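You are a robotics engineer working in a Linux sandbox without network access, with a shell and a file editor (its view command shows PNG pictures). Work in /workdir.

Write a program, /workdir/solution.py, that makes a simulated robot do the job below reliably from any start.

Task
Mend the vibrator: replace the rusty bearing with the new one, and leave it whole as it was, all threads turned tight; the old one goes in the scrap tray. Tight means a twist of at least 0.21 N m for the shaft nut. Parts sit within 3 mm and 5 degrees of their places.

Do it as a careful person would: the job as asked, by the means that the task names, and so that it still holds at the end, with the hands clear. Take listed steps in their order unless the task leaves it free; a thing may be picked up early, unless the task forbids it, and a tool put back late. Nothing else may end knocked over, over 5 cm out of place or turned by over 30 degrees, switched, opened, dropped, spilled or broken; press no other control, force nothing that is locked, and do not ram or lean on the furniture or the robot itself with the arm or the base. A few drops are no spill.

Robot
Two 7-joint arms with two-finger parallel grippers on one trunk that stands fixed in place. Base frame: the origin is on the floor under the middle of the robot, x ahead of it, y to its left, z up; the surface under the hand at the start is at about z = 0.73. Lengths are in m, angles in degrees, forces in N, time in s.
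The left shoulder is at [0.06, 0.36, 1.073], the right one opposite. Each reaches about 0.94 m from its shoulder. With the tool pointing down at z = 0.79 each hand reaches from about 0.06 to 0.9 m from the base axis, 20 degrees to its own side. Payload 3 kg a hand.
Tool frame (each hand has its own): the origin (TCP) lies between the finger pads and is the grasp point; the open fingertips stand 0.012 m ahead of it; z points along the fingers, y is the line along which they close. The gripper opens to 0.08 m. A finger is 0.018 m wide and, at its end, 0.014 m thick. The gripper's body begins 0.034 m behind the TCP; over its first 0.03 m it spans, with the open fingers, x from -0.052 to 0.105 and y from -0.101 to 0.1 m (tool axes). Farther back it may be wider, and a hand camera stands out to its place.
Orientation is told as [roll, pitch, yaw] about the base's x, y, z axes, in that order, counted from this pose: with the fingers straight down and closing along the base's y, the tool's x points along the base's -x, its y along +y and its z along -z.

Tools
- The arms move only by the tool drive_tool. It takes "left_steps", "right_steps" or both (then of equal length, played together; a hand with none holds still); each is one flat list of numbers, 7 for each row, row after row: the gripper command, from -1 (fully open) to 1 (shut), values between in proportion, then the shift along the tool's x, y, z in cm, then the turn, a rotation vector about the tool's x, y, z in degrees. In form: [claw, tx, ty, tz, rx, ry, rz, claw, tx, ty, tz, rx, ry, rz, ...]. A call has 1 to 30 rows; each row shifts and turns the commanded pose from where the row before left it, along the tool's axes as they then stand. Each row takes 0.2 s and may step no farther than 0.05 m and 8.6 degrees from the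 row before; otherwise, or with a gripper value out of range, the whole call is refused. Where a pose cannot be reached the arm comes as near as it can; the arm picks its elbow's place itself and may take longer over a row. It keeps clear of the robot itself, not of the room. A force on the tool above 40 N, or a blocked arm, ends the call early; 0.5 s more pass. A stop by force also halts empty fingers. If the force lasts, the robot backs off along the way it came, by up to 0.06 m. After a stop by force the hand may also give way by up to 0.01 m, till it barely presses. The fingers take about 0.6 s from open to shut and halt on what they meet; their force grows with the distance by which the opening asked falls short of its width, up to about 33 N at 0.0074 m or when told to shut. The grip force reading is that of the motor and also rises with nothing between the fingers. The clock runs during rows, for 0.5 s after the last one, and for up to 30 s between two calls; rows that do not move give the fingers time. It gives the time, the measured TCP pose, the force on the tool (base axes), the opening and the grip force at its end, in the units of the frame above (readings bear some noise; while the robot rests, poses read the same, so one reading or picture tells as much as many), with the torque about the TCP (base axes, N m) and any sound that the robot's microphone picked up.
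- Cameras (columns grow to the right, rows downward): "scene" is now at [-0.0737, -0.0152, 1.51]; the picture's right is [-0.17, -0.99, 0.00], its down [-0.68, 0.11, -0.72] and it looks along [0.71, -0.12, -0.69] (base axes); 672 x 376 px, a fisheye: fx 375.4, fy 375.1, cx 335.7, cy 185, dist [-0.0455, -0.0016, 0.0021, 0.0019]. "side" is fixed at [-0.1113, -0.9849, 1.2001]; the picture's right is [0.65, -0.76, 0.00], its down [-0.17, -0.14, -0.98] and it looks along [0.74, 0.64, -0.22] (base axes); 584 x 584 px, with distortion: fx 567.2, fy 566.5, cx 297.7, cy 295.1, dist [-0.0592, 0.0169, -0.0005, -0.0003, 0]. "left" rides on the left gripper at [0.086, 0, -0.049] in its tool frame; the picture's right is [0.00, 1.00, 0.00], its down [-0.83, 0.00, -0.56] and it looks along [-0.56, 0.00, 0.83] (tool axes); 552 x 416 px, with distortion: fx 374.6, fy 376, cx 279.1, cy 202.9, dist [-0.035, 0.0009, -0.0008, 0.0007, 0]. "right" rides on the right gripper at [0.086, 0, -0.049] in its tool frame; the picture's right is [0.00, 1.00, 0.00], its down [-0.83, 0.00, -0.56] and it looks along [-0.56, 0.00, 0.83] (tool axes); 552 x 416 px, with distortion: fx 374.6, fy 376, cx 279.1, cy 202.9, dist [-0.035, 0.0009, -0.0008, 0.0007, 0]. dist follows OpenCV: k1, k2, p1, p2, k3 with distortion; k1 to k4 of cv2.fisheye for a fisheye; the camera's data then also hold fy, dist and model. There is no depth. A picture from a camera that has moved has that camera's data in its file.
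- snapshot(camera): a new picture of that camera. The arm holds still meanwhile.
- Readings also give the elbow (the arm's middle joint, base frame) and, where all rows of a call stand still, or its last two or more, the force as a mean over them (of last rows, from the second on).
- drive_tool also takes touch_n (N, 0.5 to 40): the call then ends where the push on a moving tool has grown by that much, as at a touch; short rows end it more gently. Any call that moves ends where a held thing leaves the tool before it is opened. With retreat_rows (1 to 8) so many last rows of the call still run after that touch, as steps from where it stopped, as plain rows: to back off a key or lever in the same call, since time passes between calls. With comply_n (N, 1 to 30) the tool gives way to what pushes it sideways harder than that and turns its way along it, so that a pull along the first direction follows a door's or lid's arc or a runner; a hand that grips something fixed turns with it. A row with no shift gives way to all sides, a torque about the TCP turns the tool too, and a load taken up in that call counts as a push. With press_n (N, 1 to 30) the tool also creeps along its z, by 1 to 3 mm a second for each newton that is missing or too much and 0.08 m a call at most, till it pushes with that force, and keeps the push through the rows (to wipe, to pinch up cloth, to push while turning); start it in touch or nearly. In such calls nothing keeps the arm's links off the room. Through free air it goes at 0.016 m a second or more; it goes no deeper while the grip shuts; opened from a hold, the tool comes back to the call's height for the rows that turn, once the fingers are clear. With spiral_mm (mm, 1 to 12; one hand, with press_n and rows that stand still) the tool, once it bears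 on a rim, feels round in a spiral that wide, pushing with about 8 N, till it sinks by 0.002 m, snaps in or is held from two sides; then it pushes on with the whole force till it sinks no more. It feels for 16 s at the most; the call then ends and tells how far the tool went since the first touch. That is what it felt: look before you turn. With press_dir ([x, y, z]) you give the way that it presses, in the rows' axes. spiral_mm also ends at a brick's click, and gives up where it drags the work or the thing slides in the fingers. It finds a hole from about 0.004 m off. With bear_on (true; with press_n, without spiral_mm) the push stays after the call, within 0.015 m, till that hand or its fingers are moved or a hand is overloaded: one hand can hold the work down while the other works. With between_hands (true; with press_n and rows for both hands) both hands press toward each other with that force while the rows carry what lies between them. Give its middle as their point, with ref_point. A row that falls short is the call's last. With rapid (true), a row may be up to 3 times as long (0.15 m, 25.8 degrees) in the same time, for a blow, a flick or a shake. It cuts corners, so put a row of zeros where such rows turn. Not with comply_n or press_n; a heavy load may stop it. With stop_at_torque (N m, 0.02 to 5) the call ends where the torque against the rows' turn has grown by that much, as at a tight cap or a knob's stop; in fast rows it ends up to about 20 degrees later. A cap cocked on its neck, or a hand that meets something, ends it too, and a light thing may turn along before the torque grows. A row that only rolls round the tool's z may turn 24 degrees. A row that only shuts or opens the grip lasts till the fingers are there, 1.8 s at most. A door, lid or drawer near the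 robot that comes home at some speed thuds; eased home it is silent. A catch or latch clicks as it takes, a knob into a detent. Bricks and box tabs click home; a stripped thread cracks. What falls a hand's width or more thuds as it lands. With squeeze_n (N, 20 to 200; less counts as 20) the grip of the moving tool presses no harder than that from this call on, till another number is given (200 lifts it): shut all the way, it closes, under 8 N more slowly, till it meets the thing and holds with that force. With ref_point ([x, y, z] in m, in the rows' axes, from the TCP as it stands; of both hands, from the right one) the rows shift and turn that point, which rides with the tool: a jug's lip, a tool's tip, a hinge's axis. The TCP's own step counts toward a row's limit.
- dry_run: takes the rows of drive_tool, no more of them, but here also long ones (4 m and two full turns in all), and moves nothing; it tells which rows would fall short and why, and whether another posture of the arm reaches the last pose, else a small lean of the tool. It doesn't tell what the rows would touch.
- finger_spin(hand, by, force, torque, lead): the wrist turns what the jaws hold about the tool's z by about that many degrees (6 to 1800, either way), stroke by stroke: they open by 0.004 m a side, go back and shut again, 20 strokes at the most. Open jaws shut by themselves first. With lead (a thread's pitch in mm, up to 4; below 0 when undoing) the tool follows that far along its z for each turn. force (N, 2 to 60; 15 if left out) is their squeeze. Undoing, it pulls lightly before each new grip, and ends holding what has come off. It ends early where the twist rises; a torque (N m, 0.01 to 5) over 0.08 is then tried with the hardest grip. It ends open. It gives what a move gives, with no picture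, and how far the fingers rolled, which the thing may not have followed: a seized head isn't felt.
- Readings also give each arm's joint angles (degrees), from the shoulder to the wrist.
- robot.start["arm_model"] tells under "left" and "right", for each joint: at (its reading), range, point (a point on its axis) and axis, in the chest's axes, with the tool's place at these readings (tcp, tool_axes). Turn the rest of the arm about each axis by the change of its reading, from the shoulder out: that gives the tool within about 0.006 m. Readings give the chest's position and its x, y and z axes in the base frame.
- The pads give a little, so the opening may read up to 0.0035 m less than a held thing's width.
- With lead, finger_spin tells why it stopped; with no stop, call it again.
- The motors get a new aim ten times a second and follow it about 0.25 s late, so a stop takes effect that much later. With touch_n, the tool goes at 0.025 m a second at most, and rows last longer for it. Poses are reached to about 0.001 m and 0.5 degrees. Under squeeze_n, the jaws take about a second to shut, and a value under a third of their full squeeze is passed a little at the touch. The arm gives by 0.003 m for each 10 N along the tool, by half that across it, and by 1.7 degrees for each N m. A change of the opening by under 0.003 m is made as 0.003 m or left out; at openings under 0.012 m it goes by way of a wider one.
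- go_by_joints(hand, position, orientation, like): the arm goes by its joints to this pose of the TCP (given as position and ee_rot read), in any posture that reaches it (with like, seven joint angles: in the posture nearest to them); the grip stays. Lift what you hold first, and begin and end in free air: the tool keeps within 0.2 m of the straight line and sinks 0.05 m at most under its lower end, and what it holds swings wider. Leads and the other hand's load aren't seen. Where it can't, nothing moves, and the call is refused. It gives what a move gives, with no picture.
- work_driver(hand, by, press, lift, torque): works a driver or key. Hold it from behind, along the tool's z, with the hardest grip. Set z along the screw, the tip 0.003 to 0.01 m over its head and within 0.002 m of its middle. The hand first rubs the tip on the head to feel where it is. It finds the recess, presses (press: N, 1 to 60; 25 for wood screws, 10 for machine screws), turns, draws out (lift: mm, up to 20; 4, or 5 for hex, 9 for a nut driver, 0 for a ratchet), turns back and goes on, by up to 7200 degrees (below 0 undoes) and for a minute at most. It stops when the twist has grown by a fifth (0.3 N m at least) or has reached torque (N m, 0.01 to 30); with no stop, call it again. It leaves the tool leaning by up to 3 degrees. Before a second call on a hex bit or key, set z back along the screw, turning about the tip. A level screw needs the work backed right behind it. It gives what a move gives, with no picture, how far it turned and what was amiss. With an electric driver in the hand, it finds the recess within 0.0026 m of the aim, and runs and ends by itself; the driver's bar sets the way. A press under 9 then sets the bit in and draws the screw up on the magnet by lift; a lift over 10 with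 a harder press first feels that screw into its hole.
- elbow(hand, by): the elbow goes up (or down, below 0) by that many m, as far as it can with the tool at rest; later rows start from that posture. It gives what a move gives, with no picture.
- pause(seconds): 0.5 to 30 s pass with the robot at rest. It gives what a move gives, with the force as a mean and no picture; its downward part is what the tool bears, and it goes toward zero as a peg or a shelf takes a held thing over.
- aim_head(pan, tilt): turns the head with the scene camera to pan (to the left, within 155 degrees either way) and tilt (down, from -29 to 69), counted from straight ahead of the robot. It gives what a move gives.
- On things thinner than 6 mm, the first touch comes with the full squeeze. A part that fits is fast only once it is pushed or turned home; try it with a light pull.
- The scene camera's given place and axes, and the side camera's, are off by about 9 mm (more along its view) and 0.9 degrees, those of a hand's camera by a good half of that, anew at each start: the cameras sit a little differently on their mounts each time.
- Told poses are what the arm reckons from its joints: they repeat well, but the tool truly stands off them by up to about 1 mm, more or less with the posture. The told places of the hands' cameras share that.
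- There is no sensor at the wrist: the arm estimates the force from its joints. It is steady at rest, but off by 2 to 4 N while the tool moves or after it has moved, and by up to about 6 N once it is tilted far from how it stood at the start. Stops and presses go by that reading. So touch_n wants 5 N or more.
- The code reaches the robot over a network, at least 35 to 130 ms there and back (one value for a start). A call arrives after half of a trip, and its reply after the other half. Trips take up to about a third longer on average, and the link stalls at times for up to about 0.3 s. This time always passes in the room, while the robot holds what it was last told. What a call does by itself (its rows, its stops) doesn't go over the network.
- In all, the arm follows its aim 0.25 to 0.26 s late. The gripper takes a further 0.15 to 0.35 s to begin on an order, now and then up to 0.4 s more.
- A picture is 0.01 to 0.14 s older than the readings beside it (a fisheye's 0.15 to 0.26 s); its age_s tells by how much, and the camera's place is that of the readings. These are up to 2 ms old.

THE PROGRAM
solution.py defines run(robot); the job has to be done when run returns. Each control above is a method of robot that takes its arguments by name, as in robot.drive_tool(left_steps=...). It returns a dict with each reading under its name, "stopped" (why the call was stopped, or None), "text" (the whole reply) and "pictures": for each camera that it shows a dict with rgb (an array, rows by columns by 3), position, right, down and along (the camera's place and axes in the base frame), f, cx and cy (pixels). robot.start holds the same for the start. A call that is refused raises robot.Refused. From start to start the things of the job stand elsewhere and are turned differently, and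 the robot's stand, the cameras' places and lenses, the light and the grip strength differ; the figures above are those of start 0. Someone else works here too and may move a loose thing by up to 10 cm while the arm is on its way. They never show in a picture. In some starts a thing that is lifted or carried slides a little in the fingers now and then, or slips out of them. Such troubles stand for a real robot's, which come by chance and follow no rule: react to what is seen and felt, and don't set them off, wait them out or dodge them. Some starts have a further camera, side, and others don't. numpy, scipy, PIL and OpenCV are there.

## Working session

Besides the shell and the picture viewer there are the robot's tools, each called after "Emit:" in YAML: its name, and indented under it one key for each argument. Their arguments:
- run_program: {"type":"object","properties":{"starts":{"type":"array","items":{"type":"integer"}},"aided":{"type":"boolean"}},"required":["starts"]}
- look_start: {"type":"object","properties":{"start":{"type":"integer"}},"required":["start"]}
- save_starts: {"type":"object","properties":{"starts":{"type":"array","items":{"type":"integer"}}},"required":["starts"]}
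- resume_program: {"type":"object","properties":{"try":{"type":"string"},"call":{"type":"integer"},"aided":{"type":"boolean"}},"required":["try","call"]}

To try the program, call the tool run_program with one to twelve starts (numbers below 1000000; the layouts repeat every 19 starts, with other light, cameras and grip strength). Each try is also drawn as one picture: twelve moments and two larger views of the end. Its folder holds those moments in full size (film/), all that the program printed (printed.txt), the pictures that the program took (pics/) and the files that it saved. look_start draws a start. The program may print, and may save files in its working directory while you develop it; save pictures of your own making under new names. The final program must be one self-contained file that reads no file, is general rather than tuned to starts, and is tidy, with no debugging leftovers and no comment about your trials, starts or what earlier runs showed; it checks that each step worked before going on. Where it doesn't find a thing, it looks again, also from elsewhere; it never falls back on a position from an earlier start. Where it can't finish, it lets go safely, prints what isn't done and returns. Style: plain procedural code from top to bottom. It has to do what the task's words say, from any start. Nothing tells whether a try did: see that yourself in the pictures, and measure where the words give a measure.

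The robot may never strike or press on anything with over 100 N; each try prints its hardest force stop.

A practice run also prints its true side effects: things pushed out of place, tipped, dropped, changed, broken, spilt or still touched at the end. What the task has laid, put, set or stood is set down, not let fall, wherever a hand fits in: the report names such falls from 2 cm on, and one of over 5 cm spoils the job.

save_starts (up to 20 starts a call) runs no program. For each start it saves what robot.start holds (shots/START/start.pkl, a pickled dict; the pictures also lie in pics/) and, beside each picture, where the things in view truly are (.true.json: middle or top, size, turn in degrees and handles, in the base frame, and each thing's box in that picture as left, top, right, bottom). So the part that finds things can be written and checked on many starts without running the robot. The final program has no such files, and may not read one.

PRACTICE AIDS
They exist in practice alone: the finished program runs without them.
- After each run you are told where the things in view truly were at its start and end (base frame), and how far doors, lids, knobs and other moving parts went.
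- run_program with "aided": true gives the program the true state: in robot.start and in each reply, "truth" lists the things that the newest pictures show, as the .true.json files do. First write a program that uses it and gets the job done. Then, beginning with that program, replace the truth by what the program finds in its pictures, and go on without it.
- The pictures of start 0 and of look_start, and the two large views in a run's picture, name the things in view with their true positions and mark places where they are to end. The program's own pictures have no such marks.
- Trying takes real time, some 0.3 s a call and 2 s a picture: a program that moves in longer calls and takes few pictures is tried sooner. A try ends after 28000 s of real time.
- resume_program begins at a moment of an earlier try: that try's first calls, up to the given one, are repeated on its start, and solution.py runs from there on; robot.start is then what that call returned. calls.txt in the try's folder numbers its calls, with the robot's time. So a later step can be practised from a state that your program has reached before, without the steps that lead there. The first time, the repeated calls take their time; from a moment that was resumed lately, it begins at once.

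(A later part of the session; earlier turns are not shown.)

```bash
cd /workdir && ls && wc -l src/*.py && cat src/mk.sh && cat src/c_job.py
```

```text
dev
pics
runs
shots
solution.py
src
start0
  405 src/a_vision.py
  305 src/b_motion.py
  919 src/c_job.py
   81 src/z_debug.py
 1710 total
cd /workdir/src
if [ "$1" = final ]; then cat a_vision.py b_motion.py c_job.py > ../solution.py; else cat a_vision.py b_motion.py c_job.py z_debug.py > ../solution.py; fi
python -m pyflakes ../solution.py 2>/dev/null; python -c "import ast;ast.parse(open('/workdir/solution.py').read())"; wc -l ../solution.py


# ---------------------------------------------------------------- looking around

GOOD_FIT, SURE_FIT = 0.45, 0.6
ON_THE_LEVEL, ANY_WAY = [3, 3, 1.5, 0, 0, 4], [4, 4, 5, 12, 12, 6]


def survey():
    """Find the motor, the tray and the new bearing, and map the leaflet and the bare table."""
    for hand in SIDE:
        park(hand)
    for pan, tilt in ((0, 47), (15, 42), (-15, 52)):
        call('aim_head', pan=pan, tilt=tilt)
        call('pause', seconds=0.5)
        view = look('scene')
        image, seen = from_above(view, (0.45, -0.35), MAP_CELL, (100, 140), TABLE)
        S['white']['scene'] = np.median(image[seen], axis=0)
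        for name, z in (('cover', TABLE + SEAT['cover']), ('tray', TABLE), ('new bearing', TABLE)):
            found = guesses(view, name, np.array([0.7, 0, z]), 0.55)
            if found and found[0][1] > 0.4:
                S['at'][name] = found[0][0]
        if len(S['at']) == 3:
            break
    if 'cover' not in S['at']:
        raise RuntimeError('the motor is not to be seen')
    rough = S['axis'] = S['at']['cover'][0]
    S['motor yaws'] = range(0, 360, 15)
    map_table(view)
    S['main'] = min(SIDE, key=lambda hand: np.linalg.norm(shoulder(hand) - rough) - 0.02 * SIDE[hand])
    if not spot_part(use(S['main']), 'cover', rough, 0.13):
        raise RuntimeError('the hand camera does not show the cover')
    S['axis'] = S['at']['cover'][0]
    shift = S['head error'] = (S['axis'] - rough) * [1, 1, 0]
    S['at'].update({name: (p + shift, S['at'][name][1]) for name, p in loose_things(None).items()})
    view['eye'] = view['eye'] + shift
    map_table(view)
    for name in {'tray', 'new bearing'} - set(S['at']):
        locate(name)


def map_table(view):
    image, seen = from_above(view, MAP_CORNER, MAP_CELL, MAP_SHAPE, TABLE)
    shade = cv2.GaussianBlur(image / S['white']['scene'], (0, 0), 1.2)
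    x, y = np.indices(MAP_SHAPE) * MAP_CELL + (MAP_CORNER - S['axis'][:2])[:, None, None]
    white = seen & (shade.min(2) > 1.3) & (x > -0.1) & (np.abs(y) < 0.7)
    white = cv2.morphologyEx(white.astype(np.uint8), cv2.MORPH_OPEN, np.ones((3, 3)))
    count, labels, stats, _ = cv2.connectedComponentsWithStats(grown(white, 0.01))
    S['leaflet'] = np.zeros(MAP_SHAPE, np.float32)
    for label in range(1, count):
        if stats[label, cv2.CC_STAT_AREA] * MAP_CELL ** 2 > 0.02:
            outline = hull(np.argwhere((labels == label) & (white > 0))[:, ::-1])
            cv2.fillConvexPoly(S['leaflet'], outline.astype(np.int32), TABLE + 0.27)
    grey = seen & (shade.min(2) > 0.68) & (shade.max(2) < 1.4) & (np.ptp(shade, axis=2) < 0.15)
    near = (x > -0.36) & (x < 0.02) & (np.abs(y) < 0.55)
    S['bare'] = near & (grown((~grey).astype(np.uint8), 0.06) == 0) & (grown(S['leaflet'], 0.16) == 0)


def glance():
    """See with the head whether someone has moved one of the things that are tall enough to meet the hand."""
    view = look('scene')
    view['eye'] = view['eye'] + S['head error']
    for name, p in loose_things(None).items():
        if name in ('cover', 'tray') and upright(name):
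            for pose, score in guesses(view, name, p, 0.12)[:1]:
                if score > 0.5 and np.linalg.norm(pose[0] - p) > 0.03:
                    S['at'][name] = pose


def camera_on(point, distance, yaw, pitch=0):
    """The tool pose from which the hand's camera looks at a point."""
    R = tool_axes(yaw, pitch)
    return point - R @ (np.array([0.086, 0, -0.049]) + distance * np.array([-0.56, 0, 0.83])), R


def use(hand):
    """Put the other arm aside; at a hand's first use, learn how its camera sits."""
    for arm in SIDE:
        if arm != hand or wound_up(arm, 55):
            park(arm)
    S['hand'], side = hand, SIDE[hand]
    for attempt in range(3):
        if hand in S['white']:
            return hand
        room = terrain(None, 0.14)
        spots = np.argwhere(S['bare'] & (room < TABLE + 0.04)) * MAP_CELL + MAP_CORNER
        wish = (S['axis'][0] - 0.2 - 0.04 * attempt, -side * (0.2 + 0.08 * attempt))
        centre = np.r_[spots[np.linalg.norm(spots - wish, axis=1).argmin()], TABLE]
        S['claw'][hand] = -1
        views = []
        for distance, yaw, pitch in ((0.3, 0, 0), (0.17, -20, 0), (0.17, 80, 0), (0.18, 170, 0),
                                     (0.18, 120, 42), (0.3, 120, 42)):
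            goal = camera_on(centre, distance, heading(hand, centre) + side * yaw, pitch)
            (move if views else travel)(hand, goal)
            views.append(look(hand))
        if fit_mount(hand, views, centre) < 0.0002:
            S['white'][hand] = np.median(np.vstack([v['image'][v['free'] > 0][::20] for v in views]), axis=0)
    if hand not in S['white']:
        raise RuntimeError(f'the {hand} camera could not be calibrated')
    return hand


def main_first():
    return sorted(SIDE, key=lambda hand: hand != S['main'])


def on_axis(height):
    return np.r_[S['axis'][:2], TABLE + height]


def lowest(name, pose):
    return place(pose, PARTS[name]['body'])[:, 2].min()


def upright(name):
    return tilt_of(S['at'][name][1]) < 0.01


def levelled(pose):
    return (pose[0], level(yaw_of(pose[1]))) if tilt_of(pose[1]) < 5 else pose


def on_shaft(name, pose):
    return (name != 'tray' and np.linalg.norm((pose[0] - S['axis'])[:2]) < 0.004 and tilt_of(pose[1]) < 15
            and TABLE + SEAT[name] - 0.004 < pose[0][2] < STUD_TOP)


def in_front(name):
    """What may hide a part that sits on the motor."""
    if name == 'cover':
        return []
    above = S['stack'][S['stack'].index(name) + 1:] if name in S['stack'] else []
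    shaft = 'shaft', (on_axis(SEAT['old bearing']), np.eye(3))
    return [(other, S['at'][other]) for other in above if other in S['at']] + [shaft]


def believe(name, fits, least):
    """Remember the best of the fitted poses, if it is good enough and not inside something else."""
    room = terrain(name, 0)
    for pose, quality in sorted(fits, key=lambda result: -result[1]):
        core = place(pose, PARTS[name]['core'])
        buried = np.mean(core[:, 2] < room[tuple(cells(core).T)] - 0.003)
        if quality > least and (name in S['stack'] + ['cover'] or on_shaft(name, pose) or buried < 0.35):
            S['at'][name] = levelled(pose)
            return S['at'][name]
    return None


def see(view, name, centre, reach):
    """The part's pose, if the view shows it as it was known to lie, or upright near centre."""
    starts = [guess for guess, _ in guesses(view, name, centre, reach)]
    starts += [levelled(S['at'][name])] if name in S['at'] else []
    fits = [fit([view], name, start, ON_THE_LEVEL, in_front(name)) for start in starts]
    return believe(name, fits, GOOD_FIT - 0.1 * (name in S['stack']) + 0.1 * (name == 'tray'))


def viewpoints(hand, point, distance, yaw):
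    """Up to three tool poses from which the hand's camera looks at a point, about along yaw if it can."""
    room = terrain(None, 0.02)
    goals = [camera_on(point, distance, yaw + change) for change in (0, 45, -45, 90, -90, 135, -135, 180)]
    return [goal for goal in goals if in_reach(hand, goal) and clearance(hand, goal, 0.08, room) > 0.01][:3]


def spot_part(hand, name, centre, reach):
    """Look for an upright part around centre from high up, from one side and then from others."""
    distance = 0.36 if centre[2] < TABLE + 0.01 else 0.22
    for goal in viewpoints(hand, centre + UP * PARTS[name]['height'], distance, heading(hand, centre)):
        travel(hand, goal)
        if see(look(hand), name, centre, reach):
            return True
    return False


def knob_shows(views, pose):
    """The share of the views that show the cover's dark grey knob where this pose has it."""
    shares = []
    for view in views:
        pixels = project(view, place(pose, np.outer([0.1, 0.105, 0.11], UP)))[None]
        colours = sample(view['image'], pixels)
        dark = (colours < 0.45 * S['white'][view['camera']]).all(2) & ~has_hue(colours, view['camera'], (20, 70))
        shares.append(dark * sample(view['free'], pixels))
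    return np.mean(shares)


def blotted(view, name):
    """The view without the motor, the leaflet and the other parts, whose edges outshine those of a plain part."""
    room, leaflet, free = terrain(name, 0), grown(S['leaflet'], 0.016) > 0, view['free'].copy()
    taken = leaflet | (room > TABLE + 0.002)
    ground = np.argwhere(taken) * MAP_CELL + MAP_CORNER
    feet, tops = (project(view, np.c_[ground, heights[taken]]).round().astype(int).tolist()
                  for heights in (np.full(MAP_SHAPE, TABLE), np.where(leaflet, TABLE, room)))
    for foot, top in zip(feet, tops):
        cv2.line(free, foot, top, 0, 9)
    return dict(view, free=free)


def search(name, centre, reach, least):
    """Look around centre from three sides for a part that may lie in any way; two views must agree."""
    x, y, _ = S['axis'] - centre
    high = centre[2] > TABLE + 0.05
    goals = {hand: viewpoints(hand, centre, 0.24 if high else 0.32,
                              heading(hand, centre) if high else np.degrees(np.arctan2(y, x))) for hand in SIDE}
    hand = max(SIDE, key=lambda hand: (len(goals[hand]), hand == S['hand']))
    if len(goals[hand]) < 2:
        return False
    views = []
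    for goal in sorted(goals[use(hand)], key=lambda goal: wrist_yaw(hand, goal)):
        travel(hand, goal)
        views.append(look(hand))
    starts = [guess for view in views + [blotted(view, name) for view in views if not high]
              for rest in [np.eye(3), *PARTS[name]['toppled']] for guess, _ in guesses(view, name, centre, reach, rest)]
    if high:
        starts += [guess for height in np.arange(SEAT[name], 0.16, 0.005)
                   for guess, _ in guesses(views[1], name, on_axis(height), 0.002)[:1]]
    if name == 'cover':
        starts += [compose(start, (UP * 0.0907, turn([180, 0, 0]))) for start in starts if start[1][2, 2] < 0.5]
    fits = [fit(views, name, start, ANY_WAY, in_front(name), blur=6) for start in starts]
    if name == 'cover':
        fits = [(pose, quality * (1 + 0.4 * knob_shows(views, pose))) for pose, quality in fits]
    sunk = [max(TABLE - 0.003 - lowest(name, pose), 0) for pose, _ in fits]
    pose = believe(name, [(pose, quality - 40 * depth) for (pose, quality), depth in zip(fits, sunk)], least)
    for other, p in loose_things(name).items():
        if pose and np.linalg.norm(p - pose[0]) < 0.27:
            any(see(view, other, np.r_[p[:2], TABLE], 0.11) for view in views)
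    return pose is not None


def locate(name):
    """Find a part that is not where it was thought to be: on the table, on the motor or on its shaft."""
    last = np.r_[S['at'].pop(name, [S['axis']])[0][:2], TABLE]
    if name in S['stack']:
        S['stack'].remove(name)
    table = [on_axis(0) + [x, y, 0] for x in (-0.33, -0.11, 0.11) for y in np.linspace(-0.6, 0.6, 6)]
    places = [(p, 0.17, SURE_FIT - 0.07 * (name == 'spacer')) for p in table + [last]]
    if name != 'tray':
        places += [(on_axis(height), 0.06, SURE_FIT) for height in (0.095, 0.135)]
    places.sort(key=lambda spot: np.linalg.norm((spot[0] - last)[:2]) - spot[0][2] / 2)
    if not any(search(name, *spot) for spot in places + [(centre, reach, GOOD_FIT) for centre, reach, _ in places]):
        raise LookupError(f'the {name} is not to be found')
    if on_shaft(name, S['at'][name]):
        S['at'][name] = S['at'][name][0], level(yaw_of(S['at'][name][1]))
        S['stack'].append(name)


# ---------------------------------------------------------------- taking hold and setting down

# How high on its axis a part is gripped, its width there, and the tool's pitch at the motor:
# over the spacer and the bearing an upright hand would meet the end of the shaft.
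GRIP = {'cover': (0.0985, 0.0255, 0), 'nut': (0.0075, 0.0285, 0),
        'upper weight': (0.006, 0.0525, 0), 'lower weight': (0.006, 0.0525, 0), 'spacer': (0.006, 0.027, 42),
        'old bearing': (0.014, 0.04, 42), 'new bearing': (0.014, 0.04, 42)}
PITCHES = (0, 20, -20, -25, 35, 47)


def open_width(name):
    return min(GRIP[name][1] + 0.024, 0.08)


def grip_pose(name, pose, yaw, pitch):
    """The tool's pose for a grip across the part's axis, midway between its faces and with just the fingertips."""
    axes, middle = tool_axes(yaw, pitch), place(pose, UP * GRIP[name][0])
    across = (place(pose, PARTS[name]['points']) - middle) @ axes[:, 1]
    back = pose[1][:, 2] if ('bearing' in name or name == 'cover') and tilt_of(pose[1]) < 135 else UP
    shift = axes[:, 1] * (across.max() + across.min()) / 2 * ('weight' in name)
    return middle + shift + back * (0.0085 + 0.003 * abs(pitch) / 42), axes


def grip_yaws(name):
    """The tool's yaws at which the fingers find opposite faces of the part as it lies."""
    R = S['at'][name][1]
    sideways = 35 < tilt_of(R) < 145
    x, y, _ = R[:, 2 if sideways else 0]
    if 'weight' in name:
        turns = np.add.outer([90, 270], [0] if name in S['stack'] else [] if sideways else [0, 11, -11, 23, -23])
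    elif 'bearing' in name and tilt_of(R) > 145:
        turns = np.add.outer([0, 180], [0, 20, -20])
    else:
        turns = np.arange(0, 360, 180 if sideways else 30 if name == 'nut' else 5)
    return np.degrees(np.arctan2(y, x)) + turns.ravel()


def standing(name, spot, R):
    """The pose of a part that is turned so and just touches the level of spot."""
    return spot - UP * lowest(name, (np.zeros(3), R)), R


def righted(hand, name, held, axes):
    """How a part, held so in a tool with these axes, is turned when it stands as upright as the hand's bulk allows."""
    flat = np.full(MAP_SHAPE, TABLE)
    for R in sorted(turn(np.outer(range(-120, 121), axes[:, 1])) @ axes @ held[1], key=tilt_of):
        goal = compose(standing(name, on_axis(0), R), inverse(held))
        if lean(goal[1]) < 72 and clearance(hand, goal, open_width(name), flat) > -0.002:
            return R
    return axes @ held[1]


def all_grips(name, hands):
    """Grips (hand, yaw, pitch); first those that set the part upright, come along its axis and suit the wrist."""
    p, R = S['at'][name]

    def rank(grip):
        hand, yaw, pitch = grip
        pose = grip_pose(name, (p, R), yaw, pitch)
        left = tilt_of(righted(hand, name, compose(inverse(pose), (p, R)), pose[1])) if tilt_of(R) > 35 else 0
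        handy = heading(hand, p) + 160 * SIDE[hand] if pitch > 0 else mid_yaw(hand, p)
        return left // 8, round(lean(R.T @ pose[1]) / 15), hands.index(hand), abs(pitch), abs(wrap(yaw - handy))
< truncated lines 323-573 >
...0
        if lift > 0.007:
            S['at']['nut'] = on_axis(SEAT['nut'] + 0.007), level(high)
            close_on(hand, 'nut')
            if not feel(hand, tool(hand)[0][2] + 0.008, 7, 0.002):
                return
            S['held'] = {}
    raise RuntimeError('the nut does not come off')


def tighten(hand):
    """Run the nut down, then turn it on in small steps till it bears well over the twist that is asked.

    The twist that the arm tells is noisy, so it is counted from that of the first five turns, in which the nut
    runs free. A moderate one counts only if the nut's corners begin to ride out of the grooves of the pads.
    """
    low, high = stroke_ends(hand)
    idle, seated = [], np.inf
    for stroke in range(14):
        grip_nut(hand, high, max(0.007 - 0.00094 * (stroke + 0.5), 0))
        borne = 0
        while (left := wrist_yaw(hand, S['aim'][hand]) - low) > 1:
            if borne < 0.1:
                rows = rolls(hand, min(3 - left, 0), 22.5 if stroke < 7 else 8)
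                drive(hand, rows + still(hand, 2), stop_at_torque=0.25)
                twists, gaps = [], []
            drive(hand, rolls(hand, -3, 3) + still(hand, 3))
            twists.append(S['now'][hand + '_moment'][2])
            if stroke < 7:
                idle.append(twists[-1])
            seated = min(seated, S['now'][hand + '_opening'])
            gaps.append(S['now'][hand + '_opening'] - seated)
            borne = np.mean(twists[-3:]) - np.median(idle)
            riding = min(gaps) < 0.0003 and gaps[-1] > min(gaps) + 0.00035
            if len(twists) > 2 and borne > (0.22 if riding else 0.55):
                return
    raise RuntimeError('the nut does not come tight')


# ---------------------------------------------------------------- the steps of the job

# The weights have play on the shaft and the nut drags them along, so they are set this far ahead.
WEIGHT_LEAD = 4


def motor_yaw(name):
    """The tool's yaw for taking a part off the motor and putting it on."""
    hand = S['main']
    if 'weight' in name:
        middle = mid_yaw(hand, S['axis'])
        return middle + wrap(S['motor yaws'][0] + 90 - middle, 180)
    return 125 * SIDE[hand] if GRIP[name][2] else 0


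def seat_of(name):
    """A part's pose on the motor by design: the bearing's flange lies across the weights."""
    return on_axis(SEAT[name]), level(S['motor yaws'][0] + 90 * ('bearing' in name))


def note_weights(hand):
    """See how the weights are turned while the nut still holds them."""
    travel(hand, (on_axis(SEAT['nut'] + 0.066), tool_axes(0, 0)))
    view = look(hand)
    weight = (see(view, 'nut', on_axis(SEAT['nut']), 0.01)
              and see(view, 'upper weight', on_axis(SEAT['upper weight']), 0.004))
    if not weight:
        raise RuntimeError('nut and weights are not to be seen')
    S['motor yaws'] = [yaw_of(weight[1])]


def lift_off(name):
    """Take the topmost part off the motor."""
    hand = use(S['main'])
    S['claw'][hand] = claw_for(open_width(name))
    if name == 'nut' and len(S['motor yaws']) > 1:
        note_weights(hand)
    p, R = S['at'].setdefault(name, seat_of(name))
    yaw = motor_yaw(name)
    yaw += min(wrap(grip_yaws(name) - yaw), key=abs)
    goal = grip_pose(name, (p, R), yaw, GRIP[name][2])
    above = at_height(goal, max(goal[0][2], STUD_TOP) + 0.025)
    travel(hand, above)
    settle(hand, above)
    reach_down(hand, name, goal[0][2])
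    pose = see(look(hand), name, p, 0.006)
    if pose is None:
        raise RuntimeError(f'the {name} is not to be seen on the motor')
    home = level(S['motor yaws'][0]) if 'weight' in name else pose[1]
    S['home'].setdefault(name, (pose[0], home))
    if name == 'nut':
        S['axis'] = S['home'][name][0]
        unscrew(hand)
    else:
        goal = grip_pose(name, pose, yaw + min(wrap(grip_yaws(name) - yaw), key=abs), GRIP[name][2])
        settle(hand, raised(goal, max(TABLE + SEAT[name] - pose[0][2], 0)))
        close_on(hand, name)
    clear = tool(hand)[0][2] + STUD_TOP + 0.008 - held_pose(name)[0][2]
    if name == 'cover':
        move(hand, raised(S['aim'][hand], 0.016), 0.002, touch_n=40)
    if all(feel(hand, clear, force, 0.005) for force in (12, 18)):
        raise RuntimeError(f'the {name} sticks on the shaft')
    S['stack'].remove(name)


def take_off(name):
    """Take a part off the motor, or from where it has fallen, and stand it on the table."""
    if name in S['stack']:
        lift_off(name)
        set_down(name)
        if upright(name):
            return
    S['home'].setdefault(name, seat_of(name))
    restage(name)


def tray_goal(hand, held, axes, spare):
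    """A tool pose that lays the bearing, held so and with the tool leaning as axes do, inside the tray."""
    p, R = S['at']['tray']
    load = place(held, PARTS['old bearing']['body'])
    handy = heading(hand, p) + 172 * SIDE[hand] if lean(axes) > 10 else mid_yaw(hand, p)
    offsets = sorted(block((-0.04, 0.04), (-0.025, 0.025), (0.004, 0.004))[::2], key=np.linalg.norm)
    for margin in (0.015, 0.01, 0.005):
        room = terrain('old bearing', margin)
        for change in (0, -15, 15, -30, 30, -45, 45, -60, 60, -90, 90):
            turned = level(handy + change - wrist_yaw(hand, (p, axes))) @ axes @ held[1]
            for offset in offsets:
                goal = compose(standing('old bearing', p + R @ offset, turned), inverse(held))
                if in_reach(hand, goal, spare) and clearance(hand, goal, open_width('old bearing'), room, load) > 0:
                    return goal
    return None


def in_tray(name):
    x, y, _ = place(inverse(S['at']['tray']), place(S['at'][name], PARTS[name]['body'])).T
    return np.abs(x).max() < 0.082 and np.abs(y).max() < 0.062


def scrap_grip(hand, name):
    """A grip on the bearing with which the hand reaches into the tray."""
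    for spare in (0.02, 0.006):
        for pitch in (0, 20, 35):
            grip = choose_grip(name, [grip for grip in all_grips(name, [hand]) if grip[2] == pitch])
            pose = grip and grip_pose(name, S['at'][name], *grip[1:])
            if grip and tray_goal(hand, compose(inverse(pose), S['at'][name]), pose[1], spare):
                return grip
    return None


def watch_tray():
    """Look where the tray stands now; returns the hand that is nearer to it."""
    def nearer():
        return min(SIDE, key=lambda hand: np.linalg.norm(shoulder(hand) - S['at']['tray'][0]))

    if not spot_part(use(nearer()), 'tray', S['at']['tray'][0], 0.15):
        locate('tray')
    return nearer()


def scrap(name):
    """Lay the rusty bearing in the tray."""
    hand = watch_tray()
    for _ in range(6):
        grip = scrap_grip(hand, name)
        if grip is None and in_tray(name):
            return
        if grip is None:
            restage(name)
        elif pick_up(name, *grip):
            break
    else:
        raise LookupError('the tray is out of reach')
    held, axes = S['held'][name][1], S['aim'][hand][1]
    goal = tray_goal(hand, held, axes, 0.015) or tray_goal(hand, held, axes, 0.004)
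    if goal is None:
        raise RuntimeError('the tray is out of reach')
    travel(hand, goal)
    lower_onto(hand, name, TABLE + 0.004, check_hold(hand, name))
    seen = see(look(hand), name, np.r_[S['at'][name][0][:2], TABLE + 0.004], 0.03)
    watch_tray()
    if seen is None or not in_tray(name):
        raise RuntimeError('the old bearing is not to be seen in the tray')


def fitting_grips(name):
    """The grips with which the main arm can carry a part from the table straight onto the motor."""
    hand, yaw, pitch = S['main'], motor_yaw(name), GRIP[name][2]
    R = S['at'][name][1]
    if not upright(name):
        return []
    if name in ('cover', 'nut', 'spacer'):
        return [(hand, yaw + change, pitch) for change in (0, 30, -30, 60, -60, 90, -90, 120, -120)]
    turned = wrap(yaw_of(R) - yaw_of(S['home'][name][1]), PARTS[name]['period'])
    return [(hand, yaw + turned, pitch)] if 'weight' in name or abs(turned) < 25 else []


def seat_goal(hand, name, held):
    """The tool pose that puts the held part at its home."""
    p, R = S['home'][name]
    turned = wrap(wrist_yaw(hand, compose((p, R), inverse(held))) - motor_yaw(name))
    if name == 'cover':
        R = level(yaw_of(compose(tool(hand), held)[1]))
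    elif name in ('nut', 'spacer'):
        R = level(-turned) @ R
    elif name == 'new bearing':
        R = level(wrap(turned, 180) - turned) @ R
    return compose((p, R), inverse(held))


def thread_on(hand, name):
    """Lower the held part over the shaft as far as it goes by itself; returns the tool's goal."""
    over = STUD_TOP + 0.005 - S['home'][name][0][2]
    travel(hand, raised(seat_goal(hand, name, S['held'][name][1]), over + 0.005))
    short = {'nut': 0.01, 'cover': 0.005}.get(name, 0.003)
    for nudge in ((0, 0), (0, 0), (1, 0), (-1, 0), (0, 1), (0, -1)):
        if not check_hold(hand, name):
            raise RuntimeError(f'it is not clear how the {name} lies in the fingers')
        goal = seat_goal(hand, name, S['held'][name][1])
        goal = goal[0] + np.r_[nudge, 0] * 0.0012, goal[1]
        settle(hand, raised(goal, over))
        for force in (7, 12):
            feel(hand, goal[0][2] + (0.002 if name == 'nut' else -0.005), force)
            if tool(hand)[0][2] < goal[0][2] + short:
                return goal
        move(hand, raised(goal, over), 0.005)
    raise RuntimeError(f'the {name} does not go onto the shaft')


def press_home(hand, z):
    """Press the cover down till it is heard to snap on."""
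    for depth in (0.017, 0.022, 0.028):
        feel(hand, z - depth, 35, 0.0015)
        if any('snap' in sound for sound in S['heard']):
            return
        move(hand, at_height(S['aim'][hand], z + 0.001))
    raise RuntimeError('the cover does not snap on')


def put_on(name):
    """Fetch a part from the table and fit it to the motor."""
    hand = S['main']
    S['home']['new bearing'] = S['home']['old bearing']
    while name in S['stack']:
        persist(take_off, S['stack'][-1])
    for _ in range(10):
        grip = choose_grip(name, fitting_grips(name))
        if grip is None:
            restage(name)
        elif pick_up(name, *grip):
            break
    else:
        raise LookupError(f'the {name} cannot be taken as the motor needs it')
    S['heard'] = []
    goal = thread_on(hand, name)
    if 'weight' in name:
        ahead = held_pose(name)[0] + UP * 0.0005, level(WEIGHT_LEAD) @ S['home'][name][1]
        move(hand, compose(ahead, inverse(S['held'][name][1])))
    if name == 'cover':
        press_home(hand, goal[0][2])
    let_go(hand, name)
    S['stack'].append(name)
    if name == 'nut':
        tighten(hand)
        jaws(hand, open_width(name))
    move(hand, at_height(S['aim'][hand], max(STUD_TOP, tool(hand)[0][2]) + 0.03))
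    pose = see(look(hand), name, S['home'][name][0], 0.01)
    if pose is None or np.linalg.norm(pose[0] - S['home'][name][0]) > 0.003:
        raise RuntimeError(f'the {name} is not in its place')


def weights_turned():
    """By how much each of the weights is turned from how it sat at the start."""
    hand = use(S['main'])
    for yaw in (150, 120, 60):
        travel(hand, (on_axis(SEAT['nut'] + 0.066), tool_axes(yaw * SIDE[hand], 0)))
        view = look(hand)
        poses = [see(view, name, S['home'][name][0], 0.004) for name in ('upper weight', 'lower weight')]
        if all(poses):
            return np.array([wrap(yaw_of(R) - S['motor yaws'][0]) for _, R in poses])
    raise RuntimeError('the weights are not to be seen')


def true_up(top):
    """Check the weights once this part is on, and fit them anew if one is out of line."""
    for _ in range(3):
        turned = weights_turned()
        if np.all(np.abs(turned - (0 if top == 'nut' else WEIGHT_LEAD)) < (4.6 if top == 'nut' else 2.5)):
            return
        for name in S['stack'][S['stack'].index('lower weight'):]:
            persist(put_on, name)
    print('The weights may be a little out of line.')


def make_safe():
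    """After a mishap, put down what is still held and lift the empty hand clear."""
    hand = S['hand']
    for name in list(S['held']):
        p = held_pose(name)[0]
        if holds(hand, S['width']) and np.linalg.norm((p - S['axis'])[:2]) < 0.006 and p[2] < STUD_TOP:
            feel(hand, tool(hand)[0][2] + TABLE + SEAT[name] - p[2])
        elif holds(hand, S['width']):
            set_down(name)
            return
        let_go(hand, name)
    if S['now'][hand + '_gripper_force'] > 5:
        jaws(hand, min(S['now'][hand + '_opening'] + 0.02, 0.08))
    z = tool(hand)[0][2]
    if z < STUD_TOP + 0.05:
        feel(hand, z + 0.06, 20, 0.005)


def persist(step, name):
    """Do a step of the job; after a mishap, find the part anew and do the step again."""
    mishaps = []
    while len(mishaps) < 8:
        try:
            if mishaps:
                make_safe()
                locate(name)
                if mishaps[-2:-1] == mishaps[-1:] and 'fingers m' in mishaps[-1] and name not in S['stack']:
                    drag_clear(name)
            glance()
            return step(name)
        except RuntimeError as mishap:
            print(f'Trouble with the {name}: {mishap}.')
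            mishaps.append(str(mishap))
    raise LookupError(f'the {name} gives too much trouble')


def stand_back():
    """Take the hands clear. A part that finds no free place is lowered where the hand is."""
    for attempt in range(3):
        try:
            if attempt and S['held']:
                feel(S['hand'], TABLE)
                let_go(S['hand'], *S['held'])
            make_safe()
            for hand in SIDE:
                park(hand)
            return
        except (RuntimeError, LookupError) as mishap:
            print(f'Trouble in taking the hands clear: {mishap}.')


def run(robot):
    S.clear()
    S.update({'robot': robot, 'now': dict(robot.start), 'claw': {'left': -1, 'right': -1}, 'hand': 'right',
              'mount': {}, 'white': {}, 'leaflet': np.zeros(MAP_SHAPE, np.float32),
              'motor yaws': [], 'at': {}, 'home': {}, 'held': {}, 'heard': [],
              'stack': ['old bearing', 'spacer', 'lower weight', 'upper weight', 'nut', 'cover']})
    S['aim'] = {hand: tool(hand) for hand in SIDE}
    steps = ([(take_off, name) for name in S['stack'][::-1]] + [(scrap, 'old bearing')]
             + [(put_on, name) for name in ('new bearing', 'spacer', 'lower weight', 'upper weight')]
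             + [(true_up, 'upper weight'), (put_on, 'nut'), (true_up, 'nut'), (put_on, 'cover')])
    try:
        survey()
        while steps:
            persist(*steps[0])
            steps.pop(0)
        print('The vibrator is mended.')
    except (RuntimeError, LookupError, ValueError) as reason:
        undone = ', '.join(f"{step.__name__.replace('_', ' ')} ({name})" for step, name in steps)
        print(f'Giving up: {reason}. Not done: {undone}.')
    stand_back()
```

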